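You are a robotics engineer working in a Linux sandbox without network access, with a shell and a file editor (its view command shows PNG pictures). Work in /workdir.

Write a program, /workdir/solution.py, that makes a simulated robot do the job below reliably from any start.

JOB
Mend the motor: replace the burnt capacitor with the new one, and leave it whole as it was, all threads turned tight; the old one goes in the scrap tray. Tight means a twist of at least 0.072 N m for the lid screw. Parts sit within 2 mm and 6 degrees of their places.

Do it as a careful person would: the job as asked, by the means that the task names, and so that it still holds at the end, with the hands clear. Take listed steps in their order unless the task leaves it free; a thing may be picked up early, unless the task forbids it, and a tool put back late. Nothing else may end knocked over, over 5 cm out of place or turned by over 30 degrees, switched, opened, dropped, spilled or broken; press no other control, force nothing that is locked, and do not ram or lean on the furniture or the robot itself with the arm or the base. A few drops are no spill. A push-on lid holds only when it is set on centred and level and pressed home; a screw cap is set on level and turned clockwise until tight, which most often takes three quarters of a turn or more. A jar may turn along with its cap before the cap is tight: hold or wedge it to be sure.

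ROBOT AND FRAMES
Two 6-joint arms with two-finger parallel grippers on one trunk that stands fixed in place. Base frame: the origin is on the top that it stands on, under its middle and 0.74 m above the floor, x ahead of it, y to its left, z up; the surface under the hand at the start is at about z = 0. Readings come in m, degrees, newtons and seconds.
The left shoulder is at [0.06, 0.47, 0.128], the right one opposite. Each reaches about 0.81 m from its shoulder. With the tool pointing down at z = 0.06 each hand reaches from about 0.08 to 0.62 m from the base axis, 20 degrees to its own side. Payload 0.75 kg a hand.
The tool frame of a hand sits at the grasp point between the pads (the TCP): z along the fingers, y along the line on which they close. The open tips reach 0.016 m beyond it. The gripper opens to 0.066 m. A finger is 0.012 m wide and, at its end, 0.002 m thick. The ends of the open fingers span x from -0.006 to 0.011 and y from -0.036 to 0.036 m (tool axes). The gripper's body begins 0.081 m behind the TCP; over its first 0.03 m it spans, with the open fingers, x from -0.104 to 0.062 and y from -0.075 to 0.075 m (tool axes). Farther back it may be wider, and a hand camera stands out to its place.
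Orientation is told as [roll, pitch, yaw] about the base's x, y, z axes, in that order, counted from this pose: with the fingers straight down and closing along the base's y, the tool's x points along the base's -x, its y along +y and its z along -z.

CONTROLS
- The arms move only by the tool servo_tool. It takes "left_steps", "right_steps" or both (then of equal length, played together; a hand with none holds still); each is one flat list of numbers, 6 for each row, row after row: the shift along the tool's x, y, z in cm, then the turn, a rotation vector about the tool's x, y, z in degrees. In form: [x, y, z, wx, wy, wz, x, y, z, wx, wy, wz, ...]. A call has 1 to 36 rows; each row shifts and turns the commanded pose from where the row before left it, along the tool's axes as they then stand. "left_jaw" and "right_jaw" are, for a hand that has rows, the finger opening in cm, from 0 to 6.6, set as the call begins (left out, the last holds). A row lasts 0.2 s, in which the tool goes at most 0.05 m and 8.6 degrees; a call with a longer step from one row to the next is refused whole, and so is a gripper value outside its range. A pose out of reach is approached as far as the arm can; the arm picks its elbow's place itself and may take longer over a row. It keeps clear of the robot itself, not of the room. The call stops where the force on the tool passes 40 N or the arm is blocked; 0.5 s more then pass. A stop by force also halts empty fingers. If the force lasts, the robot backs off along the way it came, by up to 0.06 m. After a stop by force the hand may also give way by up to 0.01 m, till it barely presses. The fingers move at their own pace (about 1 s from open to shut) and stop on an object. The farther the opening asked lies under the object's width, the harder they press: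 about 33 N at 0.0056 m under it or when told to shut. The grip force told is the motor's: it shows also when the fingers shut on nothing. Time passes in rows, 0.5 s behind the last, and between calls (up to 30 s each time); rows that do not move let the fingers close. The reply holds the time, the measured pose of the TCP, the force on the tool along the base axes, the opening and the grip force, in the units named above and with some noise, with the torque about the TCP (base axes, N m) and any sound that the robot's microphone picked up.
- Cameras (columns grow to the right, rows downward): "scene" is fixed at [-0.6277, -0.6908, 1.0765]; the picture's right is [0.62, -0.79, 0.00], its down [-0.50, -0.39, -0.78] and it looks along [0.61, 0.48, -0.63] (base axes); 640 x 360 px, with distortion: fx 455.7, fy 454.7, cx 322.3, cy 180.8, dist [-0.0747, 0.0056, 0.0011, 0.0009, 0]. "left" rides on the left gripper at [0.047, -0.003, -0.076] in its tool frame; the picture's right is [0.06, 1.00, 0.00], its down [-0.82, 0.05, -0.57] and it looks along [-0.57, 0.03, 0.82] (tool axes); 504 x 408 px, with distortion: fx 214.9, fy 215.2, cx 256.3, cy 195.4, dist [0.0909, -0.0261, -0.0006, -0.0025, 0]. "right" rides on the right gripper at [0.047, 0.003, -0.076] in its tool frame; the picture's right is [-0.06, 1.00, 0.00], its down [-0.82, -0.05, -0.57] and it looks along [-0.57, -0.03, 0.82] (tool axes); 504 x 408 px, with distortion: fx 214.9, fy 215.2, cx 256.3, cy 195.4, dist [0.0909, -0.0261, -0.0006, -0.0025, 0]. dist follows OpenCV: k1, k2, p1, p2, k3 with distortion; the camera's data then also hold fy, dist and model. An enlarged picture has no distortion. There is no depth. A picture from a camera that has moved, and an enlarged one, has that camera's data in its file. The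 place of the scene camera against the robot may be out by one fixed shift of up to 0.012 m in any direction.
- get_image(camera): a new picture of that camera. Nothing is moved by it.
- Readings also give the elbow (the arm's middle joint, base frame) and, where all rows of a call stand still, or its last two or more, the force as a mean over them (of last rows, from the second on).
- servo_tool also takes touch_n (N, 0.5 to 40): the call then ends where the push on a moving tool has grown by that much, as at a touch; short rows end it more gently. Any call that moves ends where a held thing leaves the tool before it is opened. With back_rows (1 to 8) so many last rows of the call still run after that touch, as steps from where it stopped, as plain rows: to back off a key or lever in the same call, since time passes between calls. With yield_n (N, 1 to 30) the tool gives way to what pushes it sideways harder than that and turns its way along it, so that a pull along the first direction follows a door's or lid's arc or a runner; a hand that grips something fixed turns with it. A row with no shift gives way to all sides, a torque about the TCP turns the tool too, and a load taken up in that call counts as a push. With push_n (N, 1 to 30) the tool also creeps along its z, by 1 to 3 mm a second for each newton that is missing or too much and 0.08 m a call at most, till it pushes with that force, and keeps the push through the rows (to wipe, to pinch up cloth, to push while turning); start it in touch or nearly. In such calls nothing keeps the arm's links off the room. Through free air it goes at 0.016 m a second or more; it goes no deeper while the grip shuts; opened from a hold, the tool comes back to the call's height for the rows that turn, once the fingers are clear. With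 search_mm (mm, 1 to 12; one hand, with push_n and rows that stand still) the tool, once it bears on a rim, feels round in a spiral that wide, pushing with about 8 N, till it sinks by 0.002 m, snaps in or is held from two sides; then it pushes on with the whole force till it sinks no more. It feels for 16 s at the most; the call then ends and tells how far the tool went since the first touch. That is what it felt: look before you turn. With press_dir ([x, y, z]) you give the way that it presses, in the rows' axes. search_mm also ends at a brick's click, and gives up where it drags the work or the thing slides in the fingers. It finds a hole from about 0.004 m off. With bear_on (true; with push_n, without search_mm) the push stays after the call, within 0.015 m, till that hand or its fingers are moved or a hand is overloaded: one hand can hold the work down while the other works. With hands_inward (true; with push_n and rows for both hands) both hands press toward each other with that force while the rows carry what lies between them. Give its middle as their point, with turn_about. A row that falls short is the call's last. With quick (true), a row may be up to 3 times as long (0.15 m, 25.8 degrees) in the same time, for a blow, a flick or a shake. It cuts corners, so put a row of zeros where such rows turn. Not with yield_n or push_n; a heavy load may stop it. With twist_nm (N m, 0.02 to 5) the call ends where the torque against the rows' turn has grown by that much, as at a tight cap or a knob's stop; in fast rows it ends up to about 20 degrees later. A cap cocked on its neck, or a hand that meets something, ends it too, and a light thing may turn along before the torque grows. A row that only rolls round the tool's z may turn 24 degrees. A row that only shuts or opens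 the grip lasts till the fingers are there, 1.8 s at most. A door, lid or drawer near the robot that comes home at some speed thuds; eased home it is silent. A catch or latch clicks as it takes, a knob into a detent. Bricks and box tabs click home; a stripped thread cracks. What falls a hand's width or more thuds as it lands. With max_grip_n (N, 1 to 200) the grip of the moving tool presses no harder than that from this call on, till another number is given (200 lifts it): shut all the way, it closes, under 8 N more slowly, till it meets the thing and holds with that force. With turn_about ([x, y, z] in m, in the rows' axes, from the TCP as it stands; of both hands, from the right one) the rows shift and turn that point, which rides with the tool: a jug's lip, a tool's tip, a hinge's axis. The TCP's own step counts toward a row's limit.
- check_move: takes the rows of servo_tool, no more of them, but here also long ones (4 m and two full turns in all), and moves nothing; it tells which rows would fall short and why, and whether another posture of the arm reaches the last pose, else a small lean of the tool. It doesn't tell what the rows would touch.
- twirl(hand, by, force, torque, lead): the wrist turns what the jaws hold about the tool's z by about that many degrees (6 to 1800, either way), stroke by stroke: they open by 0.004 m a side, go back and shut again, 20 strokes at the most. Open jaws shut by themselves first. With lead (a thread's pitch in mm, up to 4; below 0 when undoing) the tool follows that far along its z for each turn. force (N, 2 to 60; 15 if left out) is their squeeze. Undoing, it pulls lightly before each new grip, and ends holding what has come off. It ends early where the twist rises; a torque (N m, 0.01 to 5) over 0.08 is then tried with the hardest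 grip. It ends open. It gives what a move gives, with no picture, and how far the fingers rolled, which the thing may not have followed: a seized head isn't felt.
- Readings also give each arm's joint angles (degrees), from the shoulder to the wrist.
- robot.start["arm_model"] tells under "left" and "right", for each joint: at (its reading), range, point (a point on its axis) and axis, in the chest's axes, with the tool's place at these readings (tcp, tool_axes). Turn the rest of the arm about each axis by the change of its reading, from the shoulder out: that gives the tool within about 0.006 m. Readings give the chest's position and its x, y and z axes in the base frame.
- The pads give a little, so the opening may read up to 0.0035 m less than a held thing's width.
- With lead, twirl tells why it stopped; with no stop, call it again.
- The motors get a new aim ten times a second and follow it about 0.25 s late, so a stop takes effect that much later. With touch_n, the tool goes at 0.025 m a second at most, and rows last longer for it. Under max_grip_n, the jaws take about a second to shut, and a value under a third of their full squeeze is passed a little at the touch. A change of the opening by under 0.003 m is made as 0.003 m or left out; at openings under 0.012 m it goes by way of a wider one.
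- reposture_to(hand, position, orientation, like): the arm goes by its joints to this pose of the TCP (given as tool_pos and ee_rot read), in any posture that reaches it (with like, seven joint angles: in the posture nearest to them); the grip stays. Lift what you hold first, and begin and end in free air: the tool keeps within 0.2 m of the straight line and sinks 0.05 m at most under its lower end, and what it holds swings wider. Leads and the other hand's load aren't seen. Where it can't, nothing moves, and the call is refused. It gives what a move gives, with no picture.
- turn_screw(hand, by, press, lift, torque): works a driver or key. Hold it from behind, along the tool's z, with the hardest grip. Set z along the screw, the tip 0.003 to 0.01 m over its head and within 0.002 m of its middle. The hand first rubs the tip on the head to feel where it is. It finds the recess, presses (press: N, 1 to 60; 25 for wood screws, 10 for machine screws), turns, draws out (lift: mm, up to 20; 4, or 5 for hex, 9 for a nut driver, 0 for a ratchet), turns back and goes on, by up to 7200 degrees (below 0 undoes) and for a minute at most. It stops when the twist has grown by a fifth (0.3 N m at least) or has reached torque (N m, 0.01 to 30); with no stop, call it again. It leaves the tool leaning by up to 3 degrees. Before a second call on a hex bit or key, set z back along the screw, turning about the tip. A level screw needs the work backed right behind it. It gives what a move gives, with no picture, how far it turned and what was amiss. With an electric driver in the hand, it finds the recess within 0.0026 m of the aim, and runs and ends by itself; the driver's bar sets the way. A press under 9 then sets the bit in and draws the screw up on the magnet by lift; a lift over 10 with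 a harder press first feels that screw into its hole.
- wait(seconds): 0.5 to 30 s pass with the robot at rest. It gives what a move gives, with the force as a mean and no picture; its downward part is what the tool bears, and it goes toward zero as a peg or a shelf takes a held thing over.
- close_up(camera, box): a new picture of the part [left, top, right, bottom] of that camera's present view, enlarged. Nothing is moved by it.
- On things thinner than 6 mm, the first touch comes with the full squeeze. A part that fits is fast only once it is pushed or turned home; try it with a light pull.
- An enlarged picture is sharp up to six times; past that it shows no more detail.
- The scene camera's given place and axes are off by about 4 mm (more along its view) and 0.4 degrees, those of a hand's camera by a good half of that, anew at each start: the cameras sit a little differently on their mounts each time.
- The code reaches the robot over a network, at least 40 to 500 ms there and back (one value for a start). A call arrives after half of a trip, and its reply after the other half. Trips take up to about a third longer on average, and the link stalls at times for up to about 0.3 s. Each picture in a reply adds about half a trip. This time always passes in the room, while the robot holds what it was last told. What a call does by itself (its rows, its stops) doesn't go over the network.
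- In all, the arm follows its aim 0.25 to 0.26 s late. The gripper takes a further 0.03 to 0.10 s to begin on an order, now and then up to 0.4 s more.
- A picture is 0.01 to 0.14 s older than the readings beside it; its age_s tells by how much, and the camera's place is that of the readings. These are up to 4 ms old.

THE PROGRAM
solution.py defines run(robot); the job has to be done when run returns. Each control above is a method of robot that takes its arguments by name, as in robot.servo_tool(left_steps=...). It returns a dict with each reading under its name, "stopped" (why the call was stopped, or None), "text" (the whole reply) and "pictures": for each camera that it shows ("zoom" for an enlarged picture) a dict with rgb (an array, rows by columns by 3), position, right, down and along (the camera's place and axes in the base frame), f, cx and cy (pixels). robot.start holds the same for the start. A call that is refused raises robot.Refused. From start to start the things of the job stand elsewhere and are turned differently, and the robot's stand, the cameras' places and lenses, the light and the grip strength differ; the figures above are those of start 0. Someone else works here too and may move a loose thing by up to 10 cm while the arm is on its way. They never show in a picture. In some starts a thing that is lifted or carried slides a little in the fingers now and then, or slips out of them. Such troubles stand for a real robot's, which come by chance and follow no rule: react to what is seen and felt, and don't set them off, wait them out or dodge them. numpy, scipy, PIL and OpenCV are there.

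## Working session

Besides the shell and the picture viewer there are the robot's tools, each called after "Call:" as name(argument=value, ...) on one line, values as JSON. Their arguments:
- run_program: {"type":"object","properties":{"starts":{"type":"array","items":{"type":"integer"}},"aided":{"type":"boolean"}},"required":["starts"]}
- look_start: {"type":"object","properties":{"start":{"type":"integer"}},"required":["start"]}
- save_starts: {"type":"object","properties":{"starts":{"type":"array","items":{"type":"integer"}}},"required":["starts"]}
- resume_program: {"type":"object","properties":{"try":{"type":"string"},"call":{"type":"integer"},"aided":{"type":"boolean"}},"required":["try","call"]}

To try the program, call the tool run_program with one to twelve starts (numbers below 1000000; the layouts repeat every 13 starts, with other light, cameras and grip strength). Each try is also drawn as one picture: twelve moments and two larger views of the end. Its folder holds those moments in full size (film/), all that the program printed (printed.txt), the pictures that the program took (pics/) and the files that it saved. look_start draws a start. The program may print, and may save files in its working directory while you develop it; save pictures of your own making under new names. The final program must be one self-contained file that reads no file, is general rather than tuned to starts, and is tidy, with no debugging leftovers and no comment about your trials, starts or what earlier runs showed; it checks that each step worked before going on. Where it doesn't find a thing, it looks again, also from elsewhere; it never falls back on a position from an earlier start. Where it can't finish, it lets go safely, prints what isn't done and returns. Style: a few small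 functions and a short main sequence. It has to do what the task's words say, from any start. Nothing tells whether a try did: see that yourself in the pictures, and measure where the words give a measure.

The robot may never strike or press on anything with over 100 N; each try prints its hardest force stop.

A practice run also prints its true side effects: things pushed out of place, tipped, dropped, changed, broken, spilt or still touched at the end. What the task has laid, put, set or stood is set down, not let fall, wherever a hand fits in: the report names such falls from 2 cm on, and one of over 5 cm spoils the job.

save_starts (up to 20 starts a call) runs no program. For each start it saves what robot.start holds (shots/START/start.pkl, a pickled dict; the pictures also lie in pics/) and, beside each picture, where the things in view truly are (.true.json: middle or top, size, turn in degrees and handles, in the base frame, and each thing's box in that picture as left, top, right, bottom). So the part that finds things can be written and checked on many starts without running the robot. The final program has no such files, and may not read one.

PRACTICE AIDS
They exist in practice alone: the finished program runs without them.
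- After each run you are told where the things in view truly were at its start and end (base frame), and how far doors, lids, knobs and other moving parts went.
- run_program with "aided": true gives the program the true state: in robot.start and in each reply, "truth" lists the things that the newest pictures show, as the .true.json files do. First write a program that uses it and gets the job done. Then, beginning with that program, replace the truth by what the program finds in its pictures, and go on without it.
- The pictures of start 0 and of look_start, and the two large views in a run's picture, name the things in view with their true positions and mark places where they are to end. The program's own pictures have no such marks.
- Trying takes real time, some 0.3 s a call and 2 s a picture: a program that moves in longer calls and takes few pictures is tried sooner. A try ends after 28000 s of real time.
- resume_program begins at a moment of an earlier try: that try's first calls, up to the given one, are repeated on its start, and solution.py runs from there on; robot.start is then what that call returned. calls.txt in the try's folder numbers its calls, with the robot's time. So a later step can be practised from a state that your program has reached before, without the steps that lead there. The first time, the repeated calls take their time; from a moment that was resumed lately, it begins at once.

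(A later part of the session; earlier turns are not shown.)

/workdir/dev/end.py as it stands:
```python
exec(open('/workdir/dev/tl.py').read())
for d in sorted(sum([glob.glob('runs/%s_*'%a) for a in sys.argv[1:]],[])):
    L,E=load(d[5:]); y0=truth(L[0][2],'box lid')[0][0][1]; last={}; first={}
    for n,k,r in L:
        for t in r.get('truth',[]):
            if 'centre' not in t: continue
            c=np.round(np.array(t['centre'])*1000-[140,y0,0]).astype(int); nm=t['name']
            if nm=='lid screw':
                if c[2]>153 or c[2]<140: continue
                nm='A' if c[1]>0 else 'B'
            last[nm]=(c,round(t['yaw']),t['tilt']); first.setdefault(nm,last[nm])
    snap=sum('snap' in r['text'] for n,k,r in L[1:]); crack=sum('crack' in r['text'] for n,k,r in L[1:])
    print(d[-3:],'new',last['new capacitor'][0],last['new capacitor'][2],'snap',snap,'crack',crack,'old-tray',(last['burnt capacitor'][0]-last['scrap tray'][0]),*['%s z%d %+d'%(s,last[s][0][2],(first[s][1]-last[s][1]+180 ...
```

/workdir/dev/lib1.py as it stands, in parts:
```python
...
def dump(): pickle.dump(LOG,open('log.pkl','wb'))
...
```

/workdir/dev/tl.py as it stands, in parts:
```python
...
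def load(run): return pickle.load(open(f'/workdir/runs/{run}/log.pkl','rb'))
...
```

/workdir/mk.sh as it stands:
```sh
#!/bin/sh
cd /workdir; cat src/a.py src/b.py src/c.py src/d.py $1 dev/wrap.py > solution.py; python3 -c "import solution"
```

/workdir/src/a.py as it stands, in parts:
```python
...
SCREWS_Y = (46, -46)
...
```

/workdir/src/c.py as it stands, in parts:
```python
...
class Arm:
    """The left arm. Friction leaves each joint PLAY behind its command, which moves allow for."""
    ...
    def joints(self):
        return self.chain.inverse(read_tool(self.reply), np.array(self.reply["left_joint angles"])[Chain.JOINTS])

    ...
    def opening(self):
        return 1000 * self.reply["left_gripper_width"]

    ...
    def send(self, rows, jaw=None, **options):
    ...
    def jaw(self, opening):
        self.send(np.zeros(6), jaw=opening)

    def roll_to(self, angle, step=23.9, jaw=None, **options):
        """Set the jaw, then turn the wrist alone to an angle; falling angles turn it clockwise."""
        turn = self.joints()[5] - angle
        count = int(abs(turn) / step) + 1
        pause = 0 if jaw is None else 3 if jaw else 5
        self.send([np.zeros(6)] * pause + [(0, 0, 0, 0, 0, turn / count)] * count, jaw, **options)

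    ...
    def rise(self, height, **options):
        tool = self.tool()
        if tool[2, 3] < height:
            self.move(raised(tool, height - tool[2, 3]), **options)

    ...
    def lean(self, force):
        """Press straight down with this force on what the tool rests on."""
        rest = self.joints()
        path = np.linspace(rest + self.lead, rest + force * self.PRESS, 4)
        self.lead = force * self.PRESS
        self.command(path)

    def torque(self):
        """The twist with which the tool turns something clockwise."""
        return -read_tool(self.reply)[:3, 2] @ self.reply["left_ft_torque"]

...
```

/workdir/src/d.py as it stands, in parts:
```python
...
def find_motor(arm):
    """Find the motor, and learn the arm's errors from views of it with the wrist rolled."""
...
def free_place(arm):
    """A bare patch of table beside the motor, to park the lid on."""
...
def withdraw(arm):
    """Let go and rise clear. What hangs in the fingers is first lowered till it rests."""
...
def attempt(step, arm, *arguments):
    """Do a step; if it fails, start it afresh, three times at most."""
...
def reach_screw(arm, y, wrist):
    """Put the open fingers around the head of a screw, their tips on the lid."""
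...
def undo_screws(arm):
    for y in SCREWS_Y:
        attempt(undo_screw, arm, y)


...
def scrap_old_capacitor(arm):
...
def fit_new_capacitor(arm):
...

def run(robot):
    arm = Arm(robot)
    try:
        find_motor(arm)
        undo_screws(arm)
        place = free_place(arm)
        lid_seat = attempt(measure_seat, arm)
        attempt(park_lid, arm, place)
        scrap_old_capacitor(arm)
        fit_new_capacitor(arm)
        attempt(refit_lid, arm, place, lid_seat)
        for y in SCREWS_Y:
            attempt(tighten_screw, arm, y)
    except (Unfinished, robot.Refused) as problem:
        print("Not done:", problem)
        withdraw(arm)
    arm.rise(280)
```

```bash
cd /workdir && ls shots | head -30; ls shots/0 shots/0/pics 2>/dev/null; python3 - <<'E'
import json,glob
for f in sorted(glob.glob('shots/0/pics/*.true.json')):
    d=json.load(open(f)); print(f)
    for t in (d if isinstance(d,list) else d.get('things',d)): print('  ',t)
E
ls runs/056_start800; cat runs/056_start800/printed.txt; ls v | head -50
```

```text
0
1
10
100
101
102
103
104
105
106
107
108
109
11
110
111
112
113
114
115
116
117
118
119
12
120
121
122
123
124
shots/0:
pics
start.pkl

shots/0/pics:
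000_left.json
000_left.png
000_left.true.json
000_right.json
000_right.png
000_right.true.json
000_scene.json
000_scene.png
000_scene.true.json
shots/0/pics/000_left.true.json
   {'name': 'terminal box lid', 'centre': [0.14, 0.05, 0.142], 'size': [0.112, 0.056, 0.04], 'yaw': -90.0, 'tilt': 0, 'foot_top_z': [0.122, 0.162]}
   {'name': 'new capacitor', 'centre': [0.156, -0.133, 0.034], 'size': [0.038, 0.02, 0.033], 'yaw': -90.0, 'tilt': 0, 'foot_top_z': [0.017, 0.05]}
   {'name': 'leaflet', 'centre': [0.39, 0.266, 0.133], 'size': [0.42, 0.193, 0.265], 'yaw': -102.0, 'tilt': 0, 'foot_top_z': [0.0, 0.265], 'box': [27, 45, 431, 321]}
   {'name': 'returned motor', 'centre': [0.14, 0.042, 0.072], 'size': [0.186, 0.11, 0.128], 'yaw': -90.0, 'tilt': 0, 'foot_top_z': [0.008, 0.136], 'box': [71, -24, 180, -5]}
   {'name': 'scrap tray', 'centre': [0.147, 0.255, 0.015], 'size': [0.13, 0.1, 0.03], 'yaw': -58.0, 'tilt': 0, 'foot_top_z': [0.0, 0.03], 'box': [235, -21, 348, 36]}
shots/0/pics/000_right.true.json
   {'name': 'terminal box lid', 'centre': [0.14, 0.05, 0.142], 'size': [0.112, 0.056, 0.04], 'yaw': -90.0, 'tilt': 0, 'foot_top_z': [0.122, 0.162]}
   {'name': 'new capacitor', 'centre': [0.156, -0.133, 0.034], 'size': [0.038, 0.02, 0.033], 'yaw': -90.0, 'tilt': 0, 'foot_top_z': [0.017, 0.05]}
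   {'name': 'leaflet', 'centre': [0.39, 0.266, 0.133], 'size': [0.42, 0.193, 0.265], 'yaw': -102.0, 'tilt': 0, 'foot_top_z': [0.0, 0.265]}
   {'name': 'returned motor', 'centre': [0.14, 0.042, 0.072], 'size': [0.186, 0.11, 0.128], 'yaw': -90.0, 'tilt': 0, 'foot_top_z': [0.008, 0.136]}
   {'name': 'scrap tray', 'centre': [0.147, 0.255, 0.015], 'size': [0.13, 0.1, 0.03], 'yaw': -58.0, 'tilt': 0, 'foot_top_z': [0.0, 0.03]}
shots/0/pics/000_scene.true.json
   {'name': 'terminal box lid', 'centre': [0.14, 0.05, 0.142], 'size': [0.112, 0.056, 0.04], 'yaw': -90.0, 'tilt': 0, 'foot_top_z': [0.122, 0.162], 'box': [272, 183, 309, 215]}
   {'name': 'new capacitor', 'centre': [0.156, -0.133, 0.034], 'size': [0.038, 0.02, 0.033], 'yaw': -90.0, 'tilt': 0, 'foot_top_z': [0.017, 0.05], 'box': [333, 239, 347, 254]}
   {'name': 'leaflet', 'centre': [0.39, 0.266, 0.133], 'size': [0.42, 0.193, 0.265], 'yaw': -102.0, 'tilt': 0, 'foot_top_z': [0.0, 0.265], 'box': [243, 85, 348, 207]}
   {'name': 'returned motor', 'centre': [0.14, 0.042, 0.072], 'size': [0.186, 0.11, 0.128], 'yaw': -90.0, 'tilt': 0, 'foot_top_z': [0.008, 0.136], 'box': [262, 195, 319, 244]}
   {'name': 'scrap tray', 'centre': [0.147, 0.255, 0.015], 'size': [0.13, 0.1, 0.03], 'yaw': -58.0, 'tilt': 0, 'foot_top_z': [0.0, 0.03], 'box': [227, 188, 270, 214]}
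calls.txt
film
film.png
log.pkl
notes.txt
pics
printed.txt
solution.py
A lid screw bears 0.080 N m.
A lid screw bears 0.072 N m.
a.png
b.png
c.png
src_049
```

```bash
cd /workdir && python3 dev/end.py 056; ls runs | grep -E '^047'; python3 dev/end.py 047
```

```text
604 new [  0  14 140] 1 snap 1 crack 0 old-tray [21  8 -1] A z149 -102 B z149 -50
607 new [  0  15 140] 2 snap 1 crack 0 old-tray [-27   9  -1] A z149 -45 B z149 -59
800 new [  0  14 140] 1 snap 1 crack 0 old-tray [28 11 -1] A z149 -37 B z149 -55
801 new [  0  15 140] 0 snap 1 crack 0 old-tray [-26   9  -1] A z149 -39 B z149 -26
802 new [  0  14 140] 0 snap 1 crack 0 old-tray [27  7 -1] A z149 -51 B z149 -49
803 new [  0  14 140] 0 snap 1 crack 0 old-tray [-1  9  6] A z149 -42 B z149 -36
804 new [  0  15 140] 0 snap 1 crack 0 old-tray [24  7 -1] A z149 -46 B z149 -53
805 new [  0  14 140] 1 snap 1 crack 0 old-tray [-26  10  -1] A z149 -41 B z149 -53
806 new [  0  14 140] 0 snap 1 crack 0 old-tray [22  8 -1] A z149 -22 B z149 -64
807 new [  0  14 140] 1 snap 1 crack 0 old-tray [25  8 -1] A z149 -39 B z149 -22
808 new [  0  14 140] 0 snap 1 crack 0 old-tray [-26  11  -1] A z149 -20 B z149 -65
809 new [  0  14 140] 0 snap 1 crack 0 old-tray [17  8 -1] A z149 -35 B z149 -41
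047_start301
047_start303
047_start311
047_start401
047_start402
047_start406
047_start409
047_start410Traceback (most recent call last):
  File "/workdir/dev/end.py", line 13, in <module>
    print(d[-3:],'new',last['new capacitor'][0],last['new capacitor'][2],'snap',snap,'crack',crack,'old-tray',(last['burnt capacitor'][0]-last['scrap tray'][0]),*['%s z%d %+d'%(s,last[s][0][2],(first[s][1]-last[s][1]+180)%360-180) for s in 'AB'])
                                                                                                               ~~~~^^^^^^^^^^^^^^^^^^^
KeyError: 'burnt capacitor'
```

```bash
cd /workdir && ls runs/056_start800/pics | head -80; sed -n 1,60p runs/056_start800/notes.txt | cut -c1-200
```

```text
000_left.json
000_left.png
000_right.json
000_right.png
000_scene.json
000_scene.png
004_left.json
004_left.png
007_left.json
007_left.png
012_left.json
012_left.png
016_left.json
016_left.png
019_left.json
019_left.png
023_left.json
023_left.png
029_left.json
029_left.png
065_left.json
065_left.png
100_left.json
100_left.png
114_left.json
114_left.png
118_left.json
118_left.png
122_left.json
122_left.png
139_left.json
139_left.png
141_left.json
141_left.png
149_left.json
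149_left.png
159_left.json
159_left.png
163_left.json
163_left.png
181_left.json
181_left.png
184_left.json
184_left.png
193_left.json
193_left.png
200_left.json
200_left.png
205_left.json
205_left.png
225_left.json
225_left.png
239_left.json
239_left.png
260_left.json
260_left.png
263_left.json
263_left.png
267_left.json
267_left.png
273_left.json
273_left.png
285_left.json
285_left.png
287_left.json
287_left.png
293_left.json
293_left.png
296_left.json
296_left.png
320_left.json
320_left.png
324_left.json
324_left.png
419_left.json
419_left.png
#3 spot (0) ([138.3 105.1 163.9   1.2   0.6  -0.2] 0.974) 
#3   fit [56] [0.97] moved [-1.1  1.9  1.7  0.6  0.4  0. ]
#6   fit [56, 150] [0.93 0.8 ] moved [-0.9 -0.3 -0.1 -0.2  0.3 -0. ]
#10   fit [56, 150] [0.95 0.52] moved [-0.1 -0.6  0.2  0.  -0.1 -0. ]
#13   fit [56, 150] [0.92 0.05] moved [ 5.1  1.4 -0.3 -0.1 -0.3  0. ]
#16   fit [56, 150] [0.95 0.36] moved [-0.8 -0.1  0.   0.1  0.1  0. ]
#19   fit [56, 150] [0.98 0.54] moved [-0.2  0.4 -0.6  0.1  0.  -0. ]
#20 find_motor (20)  t26 [ -2.4  -1.6 241. ] [-0.3 -0.1 -1.6] F[0.2, 0.8, 0.4] w65.9
#24   fit [56, 150] [0.93 0.79] moved [-0.6 -0.  -0.3  0.   0.  -0.1]
#28 settle (2)  t37 [ -1.2  47.4 184.5] [  -0.2   -1.3 -138.6] F[-0.8, 3.8, -2.6] w17.6
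#32 sink (4) True t40 [ -0.6  46.1 178.4] [  -0.2    0.2 -138.6] F[-0.4, 0.6, 3.9] w18.0
#32 descend (7) True t40 [ -0.6  46.1 178.4] [  -0.2    0.2 -138.6] F[-0.4, 0.6, 3.9] w18.0
#32 reach_screw (12)  t40 [ -0.6  46.1 178. ] [  -0.2    0.2 -138.6] F[-0.4, 0.6, 3.9] w18.0
#34 stroke (2) 308.912 t46 [ -0.5  44.9 178.8] [ -0.2   0.4 168.6] F[-0.3, 0.6, 0.2] w7.9
#36 stroke (2) 308.904 t55 [ -0.5  45.  179.3] [ -0.1   0.5 168.7] F[0.1, -1.0, 0.5] w7.9
#38 stroke (2) 309.029 t64 [ -0.5  45.2 178.9] [ -0.1   0.4 168.8] F[-0.3, 0.7, -0.7] w7.9
#40 stroke (2) 308.605 t72 [ -0.4  45.3 179.4] [  0.1   0.5 168.5] F[-0.2, 1.5, 3.9] w7.9
#42 stroke (2) 308.866 t81 [ -0.5  45.2 179.8] [ -0.2   0.6 168.6] F[0.0, -0.4, 1.6] w7.9
#44 stroke (2) 309.012 t90 [ -0.6  45.2 179.5] [ -0.1   0.5 168.8] F[0.5, -2.0, 0.4] w7.9
#45 jaw (1)  t91 [ -0.6  45.3 179.4] [ -0.1   0.6 169.3] F[-0.5, 0.1, -0.3] w22.0
#47 undo_screw (27)  t95 [ -0.1  45.3 221.7] [-0.4  0.   0.5] F[-0.7, -0.6, -2.2] w22.0
#51   fit [56, 150] [0.55 0.41] moved [ 0.1 -0.3 -0.1 -0.  -0.  -0. ]
#55 settle (2)  t106 [ -0.3 -44.7 186.4] [  -0.3   -1.7 -142.7] F[-0.1, 2.6, -0.3] w18.4
#60 sink (5) True t110 [ -0.1 -45.5 178. ] [  -0.1    0.2 -142.7] F[-0.5, 0.4, -0.1] w18.4
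#60 descend (8) True t110 [ -0.1 -45.5 178. ] [  -0.1    0.2 -142.7] F[-0.5, 0.4, -0.1] w18.4
#60 reach_screw (13)  t110 [ -0.1 -45.5 178. ] [  -0.1    0.2 -142.7] F[-0.5, 0.4, -0.1] w18.4
#62 stroke (2) 308.852 t116 [  0.  -45.7 178.7] [  0.2   0.  165.6] F[-0.9, 3.2, -0.4] w7.6
#64 stroke (2) 308.581 t125 [ -0.1 -46.3 179.3] [  0.1   0.3 165.3] F[-1.1, 0.2, 1.0] w7.9
#66 stroke (2) 308.678 t134 [  0.2 -45.7 179.8] [  0.1   0.  165.4] F[-0.4, -1.6, 7.6] w7.9
#68 stroke (2) 308.571 t143 [  0.1 -45.9 179.9] [  0.1   0.2 165.3] F[-1.3, 2.0, 2.2] w7.9
#70 stroke (2) 308.799 t152 [ -0.4 -46.4 180. ] [  0.1   0.5 165.5] F[-0.1, -1.6, 3.5] w7.9
#72 stroke (2) 308.631 t160 [  0.1 -46.3 179.5] [ -0.1   0.2 165.3] F[0.3, -0.5, 0.5] w7.9
#73 jaw (1)  t161 [ -0.6 -46.1 178.7] [  0.2   0.2 165.7] F[0.5, -1.8, 1.7] w22.0
#75 undo_screw (28)  t165 [ -0.5 -45.8 221. ] [ 0.2  0.3 -2.7] F[-1.3, 3.5, -2.2] w22.0
#78 colours green [0.2  0.22 0.23 0.24 0.25 0.25 0.26] <0.3: 1.00
#78 free_place (3) [289.2  10.6  40.    0.    0.   -0.2] 
#83 settle (2)  t175 [  0.8   0.7 158.3] [-1.1 -0.2 -0.1] F[-1.6, 4.1, -1.4] w65.5
#88 sink (5) False t180 [  1.4  -0.3 149. ] [ 0.2  0.4 -0.1] F[-1.3, 1.6, -0.8] w65.5
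#88 descend (8) False t180 [  1.4  -0.3 149. ] [ 0.2  0.4 -0.1] F[-1.3, 1.6, -0.8] w65.5
#90   fit [56] [0.71] moved [-0.3 -1.3 -1.1  0.1 -0.1 -0.1]
#90 held_pose (2) [ -1.   -1.8 -11.9 127.  127.   -0.3] 
#90 measure_seat (12) [ -0.3  -1.3 160.9   0.1  -0.1  -0.1] 
#94   fit [150] [0.79] moved [-0.2  0.   0.2 -0.   0.   0. ]
#94   fit [56] [0.94] moved [-0.  -0.4  0.1  0.9  0.1 -0.1]
#94 on_motor (4) [144.4 100.8 162.1   0.9   0.1  -0.2] 
#98   fit [56] [0.82] moved [-0.2 -0.  -0.7 -0.8  0.  -0.1]
#102 settle (4)  t194 [ -0.8   2.7 176.2] [-3.7 -0.7 -0.1] F[-1.2, 3.2, 0.1] w65.5
#110 sink (8) False t201 [ -0.1  -0.2 150.5] [ 0.1 -0.  -0.1] F[-1.0, 2.6, -1.2] w65.5
#111 jaw (1)  t203 [ -0.3  -0.4 150.8] [ 0.1 -0.  -0.2] F[-2.2, 1.0, -0.5] w54.7
#111 take (17) [   0.     0.   -10.6 -127.3 -127.2   -0.2] t203 [ -0.3  -0.4 150.8] [ 0.1 -0.  -0.2] F[-2.2, 1.0, -0.5] w54.7
#113   fit [56] [0.7] moved [ 0.4 -0.9  0.1 -0.1 -0.1  0. ]
#113 held_pose (2) [ -0.9   0.4 -10.7 127.2 127.1   0.2] 
#115 colours pale [0.8  0.87 0.92 0.97 0.99 1.02 1.08] <0.3: 0.00
#122   fit [56] [0.78] moved [-0.1 -0.2  0.   0.1 -0.2 -0. ]
#122 held_pose (2) [ -1.1   0.4 -10.7 127.2 127.1  -0. ] 
#126    TEXT stopped in row 13 (left hand): the force on the tool changed by as much as was asked; the commanded pose now lies on the row's line, as far along as the tool got
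#127 jaw (1)  t228 [142.6 -87.4  32.2] [0.2 0.4 0. ] F[-0.7, 1.2, 0.6] w65.9
#127 set_down (5)  t228 [142.6 -87.4  32.2] [0.2 0.4 0. ] F[-0.7, 1.2, 0.6] w65.9
#127 park_lid (37)  t228 [142.6 -87.4  32.2] [0.2 0.4 0. ] F[-0.7, 1.2, 0.6] w65.9
#131   fit [150] [0.81] moved [ 0.1 -0.2  0.1 -0.  -0.   0. ]
```

View /workdir/runs/056_start800/film.png

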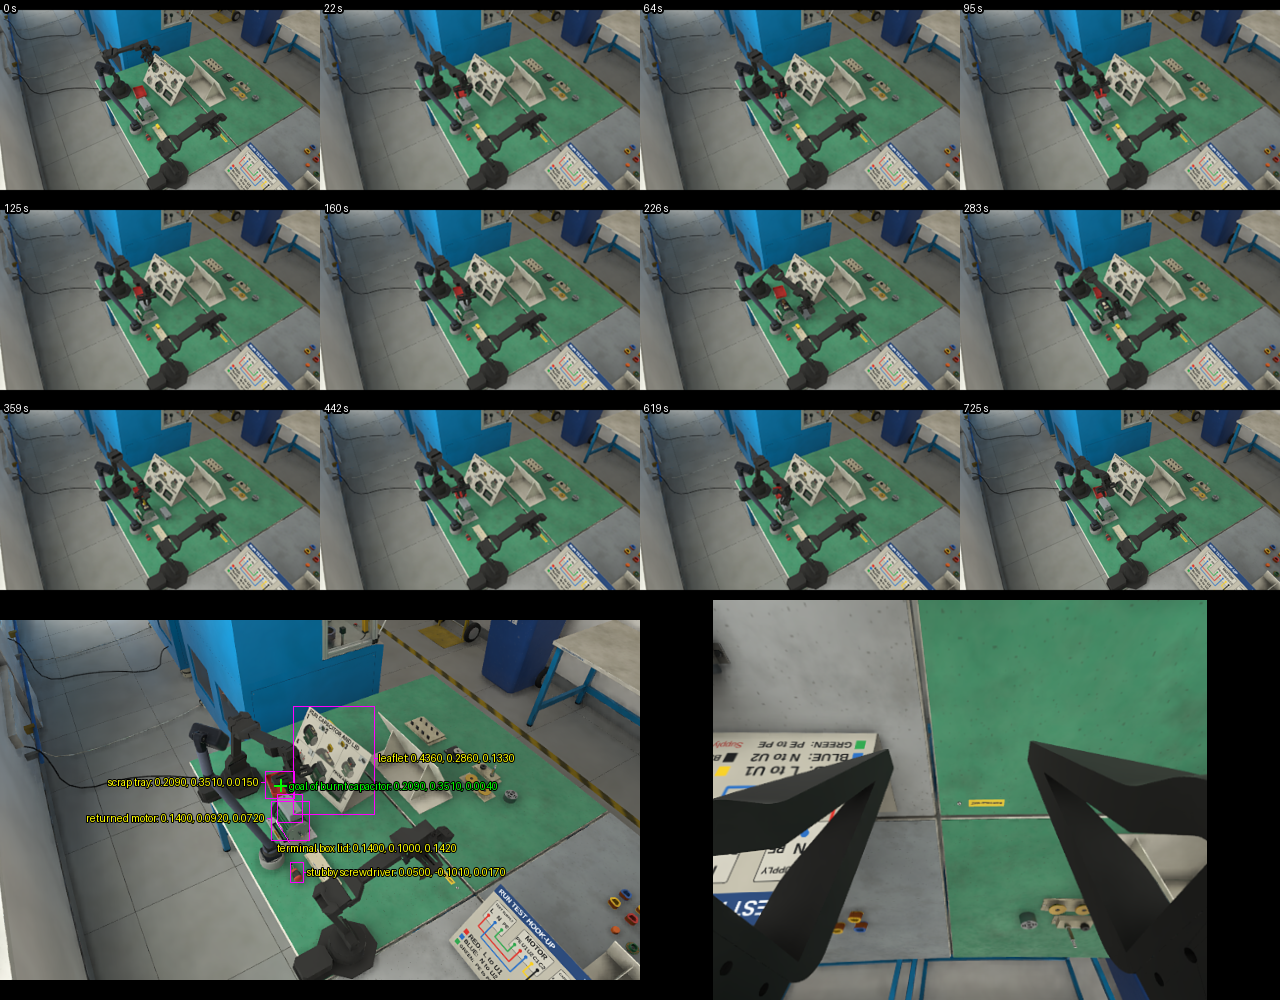

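```bash
cd /workdir && ls runs | head -12; for d in runs/001_* runs/002_*; do echo $d; ls $d/pics | head -20; done
```

```text
002_start1
003_start2
003_start3
004_start3
005_start3
006_start3
007_start3
008_start3
008_start8
009_start3
010_start3
013_start3
runs/001_*
runs/002_start1
000_left.json
000_left.png
000_right.json
000_right.png
000_scene.json
000_scene.pngls: cannot access 'runs/001_*/pics': No such file or directory
```

View /workdir/start0/pics/000_left.png

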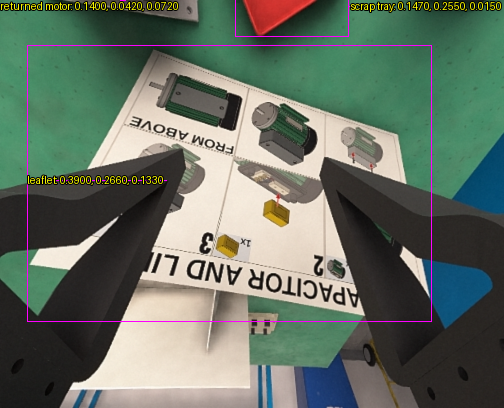

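```bash
cd /workdir && sed -n '/^def dev_run/,/development harness/p' runs/047_start301/solution.py; for d in runs/047_*; do echo $d; cat $d/printed.txt | cut -c1-250; done; cat dev/tq.py; cat dev/tl.py
```

```text
def dev_run(robot):
    global wrench
    arm=Arm(robot); find_motor(arm)
    for y in SCREWS_Y:
        o=[]
        def wrench(arm,s):
            o.append(yaw(arm,y)); r=_w(arm,s); o.append('(%.3f)'%r); return r
        reach_screw(arm,y,-STROKE); o.append(yaw(arm,y)); stroke(arm,-STROKE,STROKE); o.append(yaw(arm,y)); stroke(arm,-STROKE,0); withdraw(arm)
        try: tighten_screw(arm,y)
        except Unfinished as e: o.append('LOW'); withdraw(arm)
        o.append(yaw(arm,y)); note('RES',*o)


# ======== development harness
runs/047_start301
runs/047_start303
runs/047_start311
runs/047_start401
runs/047_start402
runs/047_start406
runs/047_start409
runs/047_start410
exec(open('/workdir/dev/tl.py').read())
import re
R=[]
for d in sorted(sum([glob.glob('runs/%s*'%a) for a in sys.argv[1:]],[])):
    N=open(d+'/notes.txt').read(); L,E=load(d[5:]); w=[];g=[];y=[];fz=[]
    for m in re.finditer(r'#(\d+) wrench \((\d+)\) ([\d.-]+)',N):
        i,n=int(m[1]),int(m[2]); 
        if float(m[3])<0.03: continue
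        w.append(float(m[3])); g.append(L[i-2][2]['left_grasp_force']); fz.append(np.mean([L[j][2]['left_force'][2] for j in range(i-16,i)]))
        def yaw(r):
            s=truth(r,'lid screw'); p=r['left_tool_pos'][1]*1000; s=[t for t in s if abs(t[0][1]-p)<25]
            return s[0][1] if s else np.nan
        y.append((yaw(L[i-n][2])-yaw(L[i][2])+180)%360-180)
    if w: print(d[-3:],'grip %.1f Fz %.1f mean %.3f'%(np.mean(g),np.mean(fz),np.mean(w)),'turned',np.array(y)); R.append((np.mean(g),np.mean(fz),np.mean(w)))
print(np.corrcoef(np.transpose(R)))
import pickle,sys,time,glob,cv2
exec(open('/workdir/src/a.py').read()+open('/workdir/src/b.py').read())
sys.path.insert(0,'/workdir'); from tile import tile
np.set_printoptions(precision=2,suppress=True,linewidth=190)
def load(run): return pickle.load(open(f'/workdir/runs/{run}/log.pkl','rb'))
def truth(r,name): return [([round(1000*c) for c in t['centre']],round(t['yaw']),t['tilt']) for t in r.get('truth',[]) if name in t['name'] and 'centre' in t]
def picture(run,L,i):
    d=dict(L[i][2]['pictures']['left']); d['rgb']=cv2.imread(sorted(glob.glob(f'/workdir/runs/{run}/pics/*_left.png'),key=lambda f:int(f.split('/')[-1].split('_')[0]))[sum(x[0]=='get_image' for x in L[:i+1])])[:,:,::-1].copy(); return Picture(d)
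def draw(p,items,s=2,crop=None,label=''):
    im=cv2.resize(p.data['rgb'][:,:,::-1],None,fx=s,fy=s,interpolation=cv2.INTER_CUBIC)
    for box,V,*c in items:
        for u in p.pixels(apply(V,silhouette(Box(*box),inv(V)[:3,3])[0])):
            if abs(u).max()<3000: cv2.circle(im,tuple(np.round(((u+.5)*s-.5)*16).astype(int)),14,c[0] if c else (255,0,255),-1,cv2.LINE_AA,4)
    im=im if crop is None else im[crop[1]*s:crop[3]*s,crop[0]*s:crop[2]*s].copy()
    cv2.putText(im,label,(4,16),0,0.55,(0,255,255),1); return im
def show(run,i,crop=None,s=2):
    L,E=load(run); it=[(b,e[3]) for e in E if e[0]==i for b in e[1]]
    return draw(picture(run,L,i),it,s,crop,f'{run[-6:]} #{i}')
def calls(run,a,b,name='lid screw',step=1):
    L,E=load(run)
    for i in range(a,b,step):
        n,k,r=L[i]
        if 'left_tool_pos' in r: print(i,n[:5],r['t'],np.round(np.array(r['left_tool_pos'])*1000,1),r['left_joint angles'],r['left_force'],r['left_ft_torque'][2],round(r['left_gripper_width']*1000,1),truth(r,name))
def strokes(run,after=0):
    L,E=load(run); y0=truth(L[0][2],'box lid') ; y0=y0[0][0][1] if y0 else 100
    o=[]; prev=None
    for i,(n,k,r) in enumerate(L):
        if n=='get_image' and o: print('  ',*o); o=[]
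        if i>after and n=='servo_tool' and k.get('left_jaw')==0 and len(k['left_steps'])>6:
            p=np.array(r['left_tool_pos'])*1000; s=truth(r,'lid screw'); s=min(s,key=lambda t:abs(t[0][1]-p[1])) if s else ([0,0,0],0,0)
            if not o: o.append('#%d %s:'%(i,'A' if p[1]>y0 else 'B')); z0=L[i-1][2]['left_tool_pos'][2]*1000
            st=r['stopped'] or ''
            o.append('%s%d%s(%d/%d,%+.1f,w%.1f)'%('s' if abs(k['left_steps'][-1])<5 else 'F',prev-r['left_joint angles'][6],'*' if 'torque' in st else '!' if st else '',s[1],s[0][2],p[2]-z0,r['left_gripper_width']*1000))
        if 'left_joint angles' in r: prev=r['left_joint angles'][6]
    if o: print('  ',*o)
```

```bash
cd /workdir && grep -h RES runs/047_*/notes.txt | cut -c1-250; sed -n '/^def yaw/,/^def dev_run/p' runs/047_start301/solution.py; python3 dev/tq.py 056; cat dev/e.py
```

```text
#123 RES -90 -143 -95 (0.086) -100 (0.095) -103 (0.081) -106
#230 RES -90 -141 -96 (0.086) -103 (0.074) -107 (0.077) -108
#125 RES -90 -142 -78 (0.070) -100 (0.071) -103 LOW -105
#240 RES -90 -141 -78 (0.073) -99 (0.090) -103 (0.076) -106
#120 RES -90 -141 -96 (0.089) -102 (0.085) -104 (0.075) -108
#224 RES -90 -141 -100 (0.095) -103 (0.072) -106 LOW -107
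#129 RES -90 -143 -92 (0.079) -99 (0.084) -102 (0.078) -104
#235 RES -90 -141 -77 (0.084) -101 (0.071) -104 (0.079) -106
#119 RES -90 -143 -74 (0.074) -93 (0.093) -102 LOW -104
#225 RES -90 -141 -80 (0.069) -97 (0.096) -103 (0.092) -106
#135 RES -90 -145 -84 (0.097) -103 (0.081) -106 (0.074) -109
#237 RES -90 -141 -100 (0.096) -105 (0.070) -108 LOW -108
#123 RES -90 -141 -74 (0.089) -97 (0.092) -103 (0.079) -106
#231 RES -90 -141 -80 (0.073) -101 (0.096) -104 (0.079) -107
#149 RES -90 -142 0 (0.021) -40 (0.033) -68 (0.014) -97 (0.030) LOW -125
#253 RES -90 -141 -81 (0.085) -95 (0.094) -98 (0.093) -100
def yaw(arm,y):
    s=[t for t in arm.reply.get('truth',[]) if t['name']=='lid screw' and abs(t['centre'][1]*1000-(arm.estimate.state[19]+y))<25]
    return int(s[0]['yaw']) if s else 999
_w=wrench
def dev_run(robot):
604 grip 33.1 Fz 7.6 mean 0.080 turned [ 8  3  1 18  1  2]
607 grip 32.9 Fz 7.8 mean 0.090 turned [ 2  3  1 12  1  2]
800 grip 33.2 Fz 7.5 mean 0.076 turned [ 9  3  6 11 12  4]
801 grip 33.1 Fz 8.1 mean 0.088 turned [10  3  2 11  2  2]
802 grip 29.1 Fz 7.4 mean 0.083 turned [2 2 2 0 1 0]
803 grip 32.9 Fz 6.3 mean 0.081 turned [6 3 1 2 1 2]
804 grip 32.9 Fz 7.4 mean 0.080 turned [1 1 0 1 0 1]
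805 grip 28.8 Fz 8.2 mean 0.087 turned [ 2  2  2 15  1  1]
806 grip 28.1 Fz 6.8 mean 0.075 turned [21  3  2  4  2  3  1  1  0  1]
807 grip 30.9 Fz 7.7 mean 0.084 turned [10  3  2  4  1  2]
808 grip 33.1 Fz 7.4 mean 0.077 turned [1 1 0 7 3 1]
809 grip 29.0 Fz 6.7 mean 0.082 turned [1 1 1 4 3 1]
[[1.   0.14 0.03]
 [0.14 1.   0.55]
 [0.03 0.55 1.  ]]

def tr(arm,name):
    y0=round(arm.estimate.state[19]/50)*50
    return ' '.join('%d,%d,%d'%tuple(np.round(np.array(t['centre'])*1000-[140,y0,0]))+(('/%d'%(t['yaw']+90) if 'box' in name and abs(t['yaw']+90)>.5 else '')+('t%d'%t['tilt'] if t['tilt'] else '')) for t in arm.reply.get('truth',[]) if name in t['name'] and 'centre' in t)
def both(arm): return tr(arm,'box lid')+' | '+tr(arm,'lid screw')
_S={458:("-0. -0.28 0.3 2.09 0.52 2.7 -0. 0. 0. -0. -0. 0. 0.12 1.29 3.27 -0.14 0.16 0.06 133.84 97. -0.69","-0.8 -0.1 -11.6 127.4 127.1 0.3"),
240:("-0.03 -0.61 -0.04 4.06 -2.52 0.21 -0. 0. 0. -0. -0. -0. 0.66 -1.11 6.56 0.02 0.14 0.08 141.65 95.1 -0.73","-0.6 0.5 -11. 126.7 127.4 0.4"),
358:("0.04 -0.29 0.63 1.81 -0.76 -2.09 -0. 0. 0. -0. -0. 0. -0. 1.32 -0.25 0.2 -0.03 0.02 137.24 99.44 -0.53","0. 1. -10.7 127.4 126.8 1.3")}
def dev_run(robot):
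    global take_lid
    arm=Arm(robot); s,h=_S[min(_S,key=lambda t:abs(t-robot.start['t']))]
    arm.estimate.state=np.array(s.split(),float); arm.estimate.covariance*=0.01; arm.estimate.covariance[18:,18:]=np.eye(3)*.3; held=pose(*np.array(h.split(),float))
    real=take_lid
    def fake(*a):
        global take_lid
        take_lid=real; return held
    take_lid=fake
    try: attempt(refit_lid,arm,arm.estimate.motor()@pose(145,-90,40),pose(0,-0.5,161.3))
    except Unfinished as e: print('Not done',e)
    print(both(arm))
```

```bash
cd /workdir && cp dev/e.py dev/e_refit.py && cat > dev/e.py <<'E'

def yaw(arm,y):
    s=[t for t in arm.reply.get('truth',[]) if t['name']=='lid screw' and abs(t['centre'][1]*1000-(arm.estimate.state[19]+y))<25]
    return s[0]['yaw'] if s else 999
def steps(arm,y,tag,n,d,out):
    for _ in range(n):
        arm.send((0,0,0,0,0,d)); out.append((tag,y,yaw(arm,y),arm.torque(),arm.reply['left_force'][2],arm.joints()[5],arm.opening()))
def dev_run(robot):
    arm=Arm(robot); find_motor(arm); out=[]
    for y in SCREWS_Y:
        reach_screw(arm,y,-40); arm.lean(0)
        steps(arm,y,'free-',12,-1.5,out); steps(arm,y,'free+',24,1.5,out); steps(arm,y,'free-',12,-1.5,out)
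        for k in range(2):
            arm.jaw(0)
            steps(arm,y,'undo%d'%k,50,-2,out)
            steps(arm,y,'do%d'%k,70,2,out)
            arm.roll_to(-40,jaw=17)
        withdraw(arm)
    _pk.dump(out,open('curve.pkl','wb'))
E
./mk.sh dev/e.py
```

```text
(no output)
```

Call:
run_program(starts=[301,303,402,409], aided=true)

```text
start 301: the program ran to its end; ended at 172 s after 202 calls; force stops 0; side effects: cr screw0 is still touched; picture: runs/057_start301/film.png
truly, at the start (base frame, m): terminal box lid middle [0.14, 0.1, 0.142], turned -90.0 degrees; new capacitor middle [0.156, -0.083, 0.034], turned -90.0 degrees; scrap top [0.09, 0.293, 0.004], turned -81.0 degrees; leaflet middle [0.378, 0.391, 0.133], turned -103.0 degrees; scrap tray middle [0.09, 0.293, 0.015], turned -81.0 degrees; returned motor middle [0.14, 0.092, 0.072], turned -90.0 degrees
truly, at the end (base frame, m): terminal box lid middle [0.14, 0.1, 0.142], turned -90.0 degrees; new capacitor middle [0.156, -0.083, 0.034], turned -90.0 degrees; lid screw middle [0.14, 0.146, 0.149], turned -92.0 degrees; lid screw middle [0.14, 0.054, 0.149], turned -90.0 degrees; scrap top [0.09, 0.293, 0.004], turned -81.0 degrees; returned motor middle [0.14, 0.092, 0.072], turned -90.0 degrees; scrap tray middle [0.09, 0.293, 0.015], turned -81.0 degrees; leaflet middle [0.378, 0.391, 0.133], turned -103.0 degrees; stubby screwdriver middle [0.011, -0.123, 0.017], turned 67.0 degrees
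EXC Unfinished('a part slipped out of the fingers')

start 303: the program ran to its end; ended at 560 s after 648 calls; force stops 0; side effects: none; picture: runs/057_start303/film.png
truly, at the start (base frame, m): terminal box lid middle [0.14, 0.05, 0.142], turned -90.0 degrees; new capacitor middle [0.156, -0.133, 0.034], turned -90.0 degrees; scrap top [0.12, 0.258, 0.004], turned -49.0 degrees; leaflet middle [0.429, 0.317, 0.133], turned -76.0 degrees; returned motor middle [0.14, 0.042, 0.072], turned -90.0 degrees; scrap tray middle [0.12, 0.258, 0.015], turned -49.0 degrees
truly, at the end (base frame, m): terminal box lid middle [0.14, 0.05, 0.142], turned -90.0 degrees; new capacitor middle [0.156, -0.133, 0.034], turned -90.0 degrees; lid screw middle [0.14, 0.004, 0.149], turned -99.0 degrees; scrap top [0.12, 0.258, 0.004], turned -49.0 degrees; returned motor middle [0.14, 0.042, 0.072], turned -90.0 degrees; stubby screwdriver middle [0.058, -0.123, 0.017], turned 85.0 degrees; scrap tray middle [0.12, 0.258, 0.015], turned -49.0 degrees; leaflet middle [0.429, 0.317, 0.133], turned -76.0 degrees

start 402: the program ran to its end; ended at 523 s after 640 calls; force stops 0; side effects: none; picture: runs/057_start402/film.png
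truly, at the start (base frame, m): terminal box lid middle [0.14, 0.1, 0.142], turned -90.0 degrees; new capacitor middle [0.156, -0.083, 0.034], turned -90.0 degrees; scrap top [0.069, 0.292, 0.004], turned -97.0 degrees; leaflet middle [0.363, 0.442, 0.133], turned -91.0 degrees; scrap tray middle [0.069, 0.292, 0.015], turned -97.0 degrees
truly, at the end (base frame, m): terminal box lid middle [0.14, 0.1, 0.142], turned -90.0 degrees; new capacitor middle [0.156, -0.083, 0.034], turned -90.0 degrees; lid screw middle [0.14, 0.054, 0.149], turned -99.0 degrees; scrap top [0.069, 0.292, 0.004], turned -97.0 degrees; returned motor middle [0.14, 0.092, 0.072], turned -90.0 degrees; stubby screwdriver middle [0.033, -0.117, 0.017], turned 49.0 degrees; scrap tray middle [0.069, 0.292, 0.015], turned -97.0 degrees

start 409: the program ran to its end; ended at 533 s after 641 calls; force stops 0; side effects: none; picture: runs/057_start409/film.png
truly, at the start (base frame, m): terminal box lid middle [0.14, 0.1, 0.142], turned -90.0 degrees; new capacitor middle [0.156, -0.083, 0.034], turned -90.0 degrees; scrap top [0.194, 0.303, 0.004], turned -80.0 degrees; leaflet middle [0.417, 0.333, 0.133], turned -94.0 degrees; scrap tray middle [0.194, 0.303, 0.015], turned -80.0 degrees; returned motor middle [0.14, 0.092, 0.072], turned -90.0 degrees
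truly, at the end (base frame, m): terminal box lid middle [0.14, 0.1, 0.142], turned -90.0 degrees; new capacitor middle [0.156, -0.083, 0.034], turned -90.0 degrees; lid screw middle [0.14, 0.054, 0.149], turned -99.0 degrees; scrap top [0.194, 0.303, 0.004], turned -80.0 degrees; returned motor middle [0.14, 0.092, 0.072], turned -90.0 degrees; stubby screwdriver middle [0.031, -0.157, 0.017], turned 110.0 degrees; scrap tray middle [0.194, 0.303, 0.015], turned -80.0 degrees; leaflet middle [0.417, 0.333, 0.133], turned -94.0 degrees
```

```bash
cd /workdir && cat > dev/curve.py <<'E'
import pickle,glob,sys,numpy as np
np.set_printoptions(precision=3,suppress=True,linewidth=200)
import matplotlib
E
python3 -c "import matplotlib" 2>&1; python3 - <<'E'
import pickle,glob,numpy as np
np.set_printoptions(precision=3,suppress=True,linewidth=200)
A=[]
for f in sorted(glob.glob('/workdir/runs/057_*/curve.pkl')):
    o=pickle.load(open(f,'rb'))
    for y in (46,-46):
        g=lambda tag: np.array([r[2:] for r in o if r[0]==tag and r[1]==y])
        fp,fm=g('free+'),g('free-')
        print(f[-13:-10],y,'free+ %.3f free- %.3f sd %.3f'%(fp[3:,1].mean(),fm[3:,1].mean(),fp[3:,1].std()))
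        for k in '01':
            u,d=g('undo'+k),g('do'+k)
            print('  undo',k,'yaw',u[::7,0],'tq',u[:49,1].reshape(7,7).mean(1))
            print('  do  ',k,'yaw',d[6::7,0],'tq',d[:,1].reshape(10,7).mean(1),'Fz %.1f'%d[:,2].mean())
            A+=[(a,b-fp[3:,1].mean(),b) for a,b in d[3:,:2]]
A=np.array(A)
for lo in range(-10,-112,-6):
    m=(A[:,0]<=lo)&(A[:,0]>lo-6)
    if m.any(): print(lo,lo-6,m.sum(),'net %.3f raw %.3f'%(A[m,1].mean(),A[m,2].mean()))
E
tail -12 runs/057_start301/notes.txt | cut -c1-300
```

```text
Traceback (most recent call last):
  File "<string>", line 1, in <module>
    import matplotlib
ModuleNotFoundError: No module named 'matplotlib'
303 46 free+ 0.010 free- -0.010 sd 0.022
  undo 0 yaw [-89. -75. -61. -47. -33. -19.  -5.   9.] tq [-0.05  -0.015 -0.021 -0.017 -0.016 -0.026 -0.021]
  do   0 yaw [ -4. -18. -32. -46. -60. -74. -88. -96. -99. -99.] tq [0.017 0.024 0.021 0.019 0.036 0.017 0.062 0.114 0.118 0.049] Fz 1.0
  undo 1 yaw [-99. -97. -96. -95. -86. -72. -58. -44.] tq [-0.079 -0.079 -0.082 -0.066 -0.049 -0.017 -0.021]
  do   1 yaw [-57. -71. -84. -94. -96. -97. -97. -98. -99. -99.] tq [0.026 0.02  0.035 0.089 0.092 0.08  0.086 0.074 0.118 0.043] Fz 1.3
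303 -46 free+ 0.012 free- -0.019 sd 0.020
  undo 0 yaw [-90. -77. -63. -49. -35. -21.  -7.   7.] tq [-0.05  -0.025 -0.022 -0.021 -0.02  -0.019 -0.019]
  do   0 yaw [ -7. -20. -34. -48. -62. -77. -90. -97. -99. -99.] tq [0.01  0.014 0.007 0.013 0.014 0.036 0.053 0.106 0.112 0.052] Fz 0.6
  undo 1 yaw [-97. -83. -69. -55. -40. -26. -12.   3.] tq [-0.082 -0.042 -0.028 -0.017 -0.022 -0.01  -0.036]
  do   1 yaw [-10. -24. -37. -51. -65. -79. -91. -97. -99. -99.] tq [0.02  0.019 0.02  0.018 0.014 0.028 0.065 0.114 0.101 0.034] Fz 0.7
402 46 free+ 0.027 free- -0.022 sd 0.027
  undo 0 yaw [-90. -79. -65. -51. -37. -23. -10.   4.] tq [-0.06  -0.03  -0.014 -0.022 -0.023 -0.015 -0.026]
  do   0 yaw [ -9. -23. -37. -51. -65. -79. -91. -97. -98. -99.] tq [0.025 0.023 0.014 0.019 0.021 0.041 0.07  0.083 0.096 0.104] Fz 2.0
  undo 1 yaw [-99. -93. -79. -65. -51. -37. -22.  -8.] tq [-0.078 -0.071 -0.024 -0.016 -0.036 -0.023 -0.005]
  do   1 yaw [-22. -35. -49. -63. -76. -88. -94. -97. -98. -99.] tq [0.006 0.005 0.013 0.03  0.023 0.058 0.093 0.109 0.095 0.071] Fz 2.1
402 -46 free+ 0.014 free- -0.007 sd 0.021
  undo 0 yaw [-90. -79. -66. -52. -38. -24. -10.   4.] tq [-0.05  -0.021 -0.028 -0.02  -0.018 -0.025 -0.032]
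  do   0 yaw [-10. -24. -38. -52. -66. -80. -93. -98. -99. -99.] tq [0.018 0.026 0.02  0.02  0.014 0.026 0.09  0.126 0.119 0.042] Fz 0.8
  undo 1 yaw [-99. -87. -73. -58. -44. -30. -16.  -2.] tq [-0.093 -0.035 -0.02  -0.021 -0.024 -0.022 -0.033]
  do   1 yaw [-14. -28. -42. -55. -69. -82. -93. -99. -99. -99.] tq [0.014 0.022 0.022 0.023 0.027 0.026 0.077 0.12  0.084 0.044] Fz 1.1
409 46 free+ 0.006 free- -0.013 sd 0.021
  undo 0 yaw [-90. -76. -63. -49. -34. -20.  -7.   8.] tq [-0.058 -0.016 -0.028 -0.03  -0.02  -0.036 -0.018]
  do   0 yaw [ -5. -20. -33. -47. -61. -75. -88. -96. -99. -99.] tq [0.014 0.028 0.006 0.027 0.008 0.025 0.064 0.113 0.117 0.055] Fz 0.6
  undo 1 yaw [-98. -97. -95. -95. -87. -73. -59. -45.] tq [-0.102 -0.079 -0.044 -0.077 -0.059 -0.014 -0.011]
  do   1 yaw [ -58.  -72.  -85.  -95.  -96.  -97.  -97.  -98.  -99. -100.] tq [0.013 0.019 0.052 0.082 0.104 0.08  0.055 0.085 0.106 0.063] Fz 0.7
409 -46 free+ 0.004 free- -0.007 sd 0.023
  undo 0 yaw [-88. -74. -61. -47. -33. -19.  -6.   8.] tq [-0.036  0.001 -0.022 -0.026 -0.006 -0.022 -0.019]
  do   0 yaw [ -5. -19. -33. -47. -61. -75. -88. -93. -95. -96.] tq [0.019 0.024 0.02  0.015 0.027 0.021 0.069 0.091 0.094 0.075] Fz 1.3
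  undo 1 yaw [-96. -83. -69. -55. -41. -27. -13.   1.] tq [-0.061 -0.048 -0.014 -0.024 -0.024 -0.017 -0.025]
  do   1 yaw [-12. -27. -41. -55. -69. -82. -94. -97. -98. -99.] tq [0.019 0.013 0.029 0.007 0.036 0.042 0.076 0.103 0.083 0.094] Fz 1.3
-10 -16 27 net 0.005 raw 0.016
-16 -22 29 net 0.010 raw 0.023
-22 -28 31 net -0.001 raw 0.012
-28 -34 31 net 0.002 raw 0.015
-34 -40 31 net 0.005 raw 0.018
-40 -46 30 net 0.003 raw 0.016
-46 -52 31 net 0.008 raw 0.021
-52 -58 37 net 0.006 raw 0.018
-58 -64 36 net 0.010 raw 0.022
-64 -70 36 net 0.017 raw 0.030
-70 -76 36 net 0.007 raw 0.019
-76 -82 38 net 0.032 raw 0.045
-82 -88 38 net 0.050 raw 0.062
-88 -94 59 net 0.081 raw 0.093
-94 -100 272 net 0.076 raw 0.088
-100 -106 6 net 0.052 raw 0.058
         ~~~~~~~~~~~~~~~~~~~~~~~~~~~~~~~~~~~~~~~~~~~~~^^^^^^^^^^^^^^^
  File "solution.py", line 874, in dev_run
    steps(arm,y,'do%d'%k,70,2,out)
    ~~~~~^^^^^^^^^^^^^^^^^^^^^^^^^
  File "solution.py", line 865, in steps
    arm.send((0,0,0,0,0,d)); out.append((tag,y,yaw(arm,y),arm.torque(),arm.reply['left_force'][2],arm.joints()[5],arm.opening()))
    ~~~~~~~~^^^^^^^^^^^^^^^
  File "solution.py", line 387, in send
    raise Unfinished("a part slipped out of the fingers")
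<run_path>.Unfinished: a part slipped out of the fingers

#202 state [  0.02   0.04   0.22   1.88  -0.74  -1.35  -0.01  -0.02  -0.01  -0.03   0.04   0.01   2.41  -0.55  -0.23   0.04   0.03   0.01 137.8   97.76   0.05]
```

```bash
cd /workdir && rm -f dev/curve.py && mkdir -p v/src_056 && cp src/*.py v/src_056/ && python3 - <<'E'
p='src/d.py'; s=open(p).read()
old=s[s.index('def run(robot):'):]
new='''def open_box(arm):
    """Take the lid off. Returns where it is parked and where it has to go back."""
    find_motor(arm)
    undo_screws(arm)
    place = free_place(arm)
    lid_seat = attempt(measure_seat, arm)
    attempt(park_lid, arm, place)
    return place, lid_seat


def close_box(arm, place, lid_seat):
    attempt(refit_lid, arm, place, lid_seat)
    for y in SCREWS_Y:
        attempt(tighten_screw, arm, y)


def run(robot):
    arm = Arm(robot)
    to_do = ["open the terminal box", "scrap the old capacitor", "fit the new one", "screw the lid down"]
    try:
        place, lid_seat = open_box(arm)
        to_do.pop(0)
        scrap_old_capacitor(arm)
        to_do.pop(0)
        fit_new_capacitor(arm)
        to_do.pop(0)
        close_box(arm, place, lid_seat)
    except (Unfinished, robot.Refused) as problem:
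        print(f"Stopped: {problem}. Not done: {', '.join(to_do)}.")
        attempt(withdraw, arm)
    arm.rise(280)
'''
open(p,'w').write(s.replace(old,new))
E
cat src/a.py src/b.py src/c.py src/d.py > solution.py && python3 -c "import solution" && awk 'length>120{print FILENAME": "FNR": "length}' solution.py; python3 - <<'E'
import ast,re,collections
s=open('/workdir/solution.py').read(); t=ast.parse(s)
names=[]
for n in ast.walk(t):
    if isinstance(n,(ast.FunctionDef,ast.ClassDef)): names.append(n.name)
    if isinstance(n,ast.Assign):
        for x in n.targets:
            if isinstance(x,ast.Name) and x.id.isupper(): names.append(x.id)
    if isinstance(n,ast.alias): names.append(n.asname or n.name)
print('unused:',[n for n in names if len(re.findall(r'\b%s\b'%n,s))<2])
print('longest functions',sorted([(n.end_lineno-n.lineno+1,n.name) for n in ast.walk(t) if isinstance(n,ast.FunctionDef)])[-6:])
print(re.findall(r'truth|open\(|pickle|trial|debug',s), len(s.split('\n')))
E
md5sum solution.py
```

```text
unused: ['run']
longest functions [(18, 'refit_lid'), (19, 'find_motor'), (19, 'plug_in'), (19, 'silhouette'), (24, 'candidates'), (27, 'refine')]
[] 873
304f0b3f8a42b012f9f41a58da61c1b1  solution.py
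```

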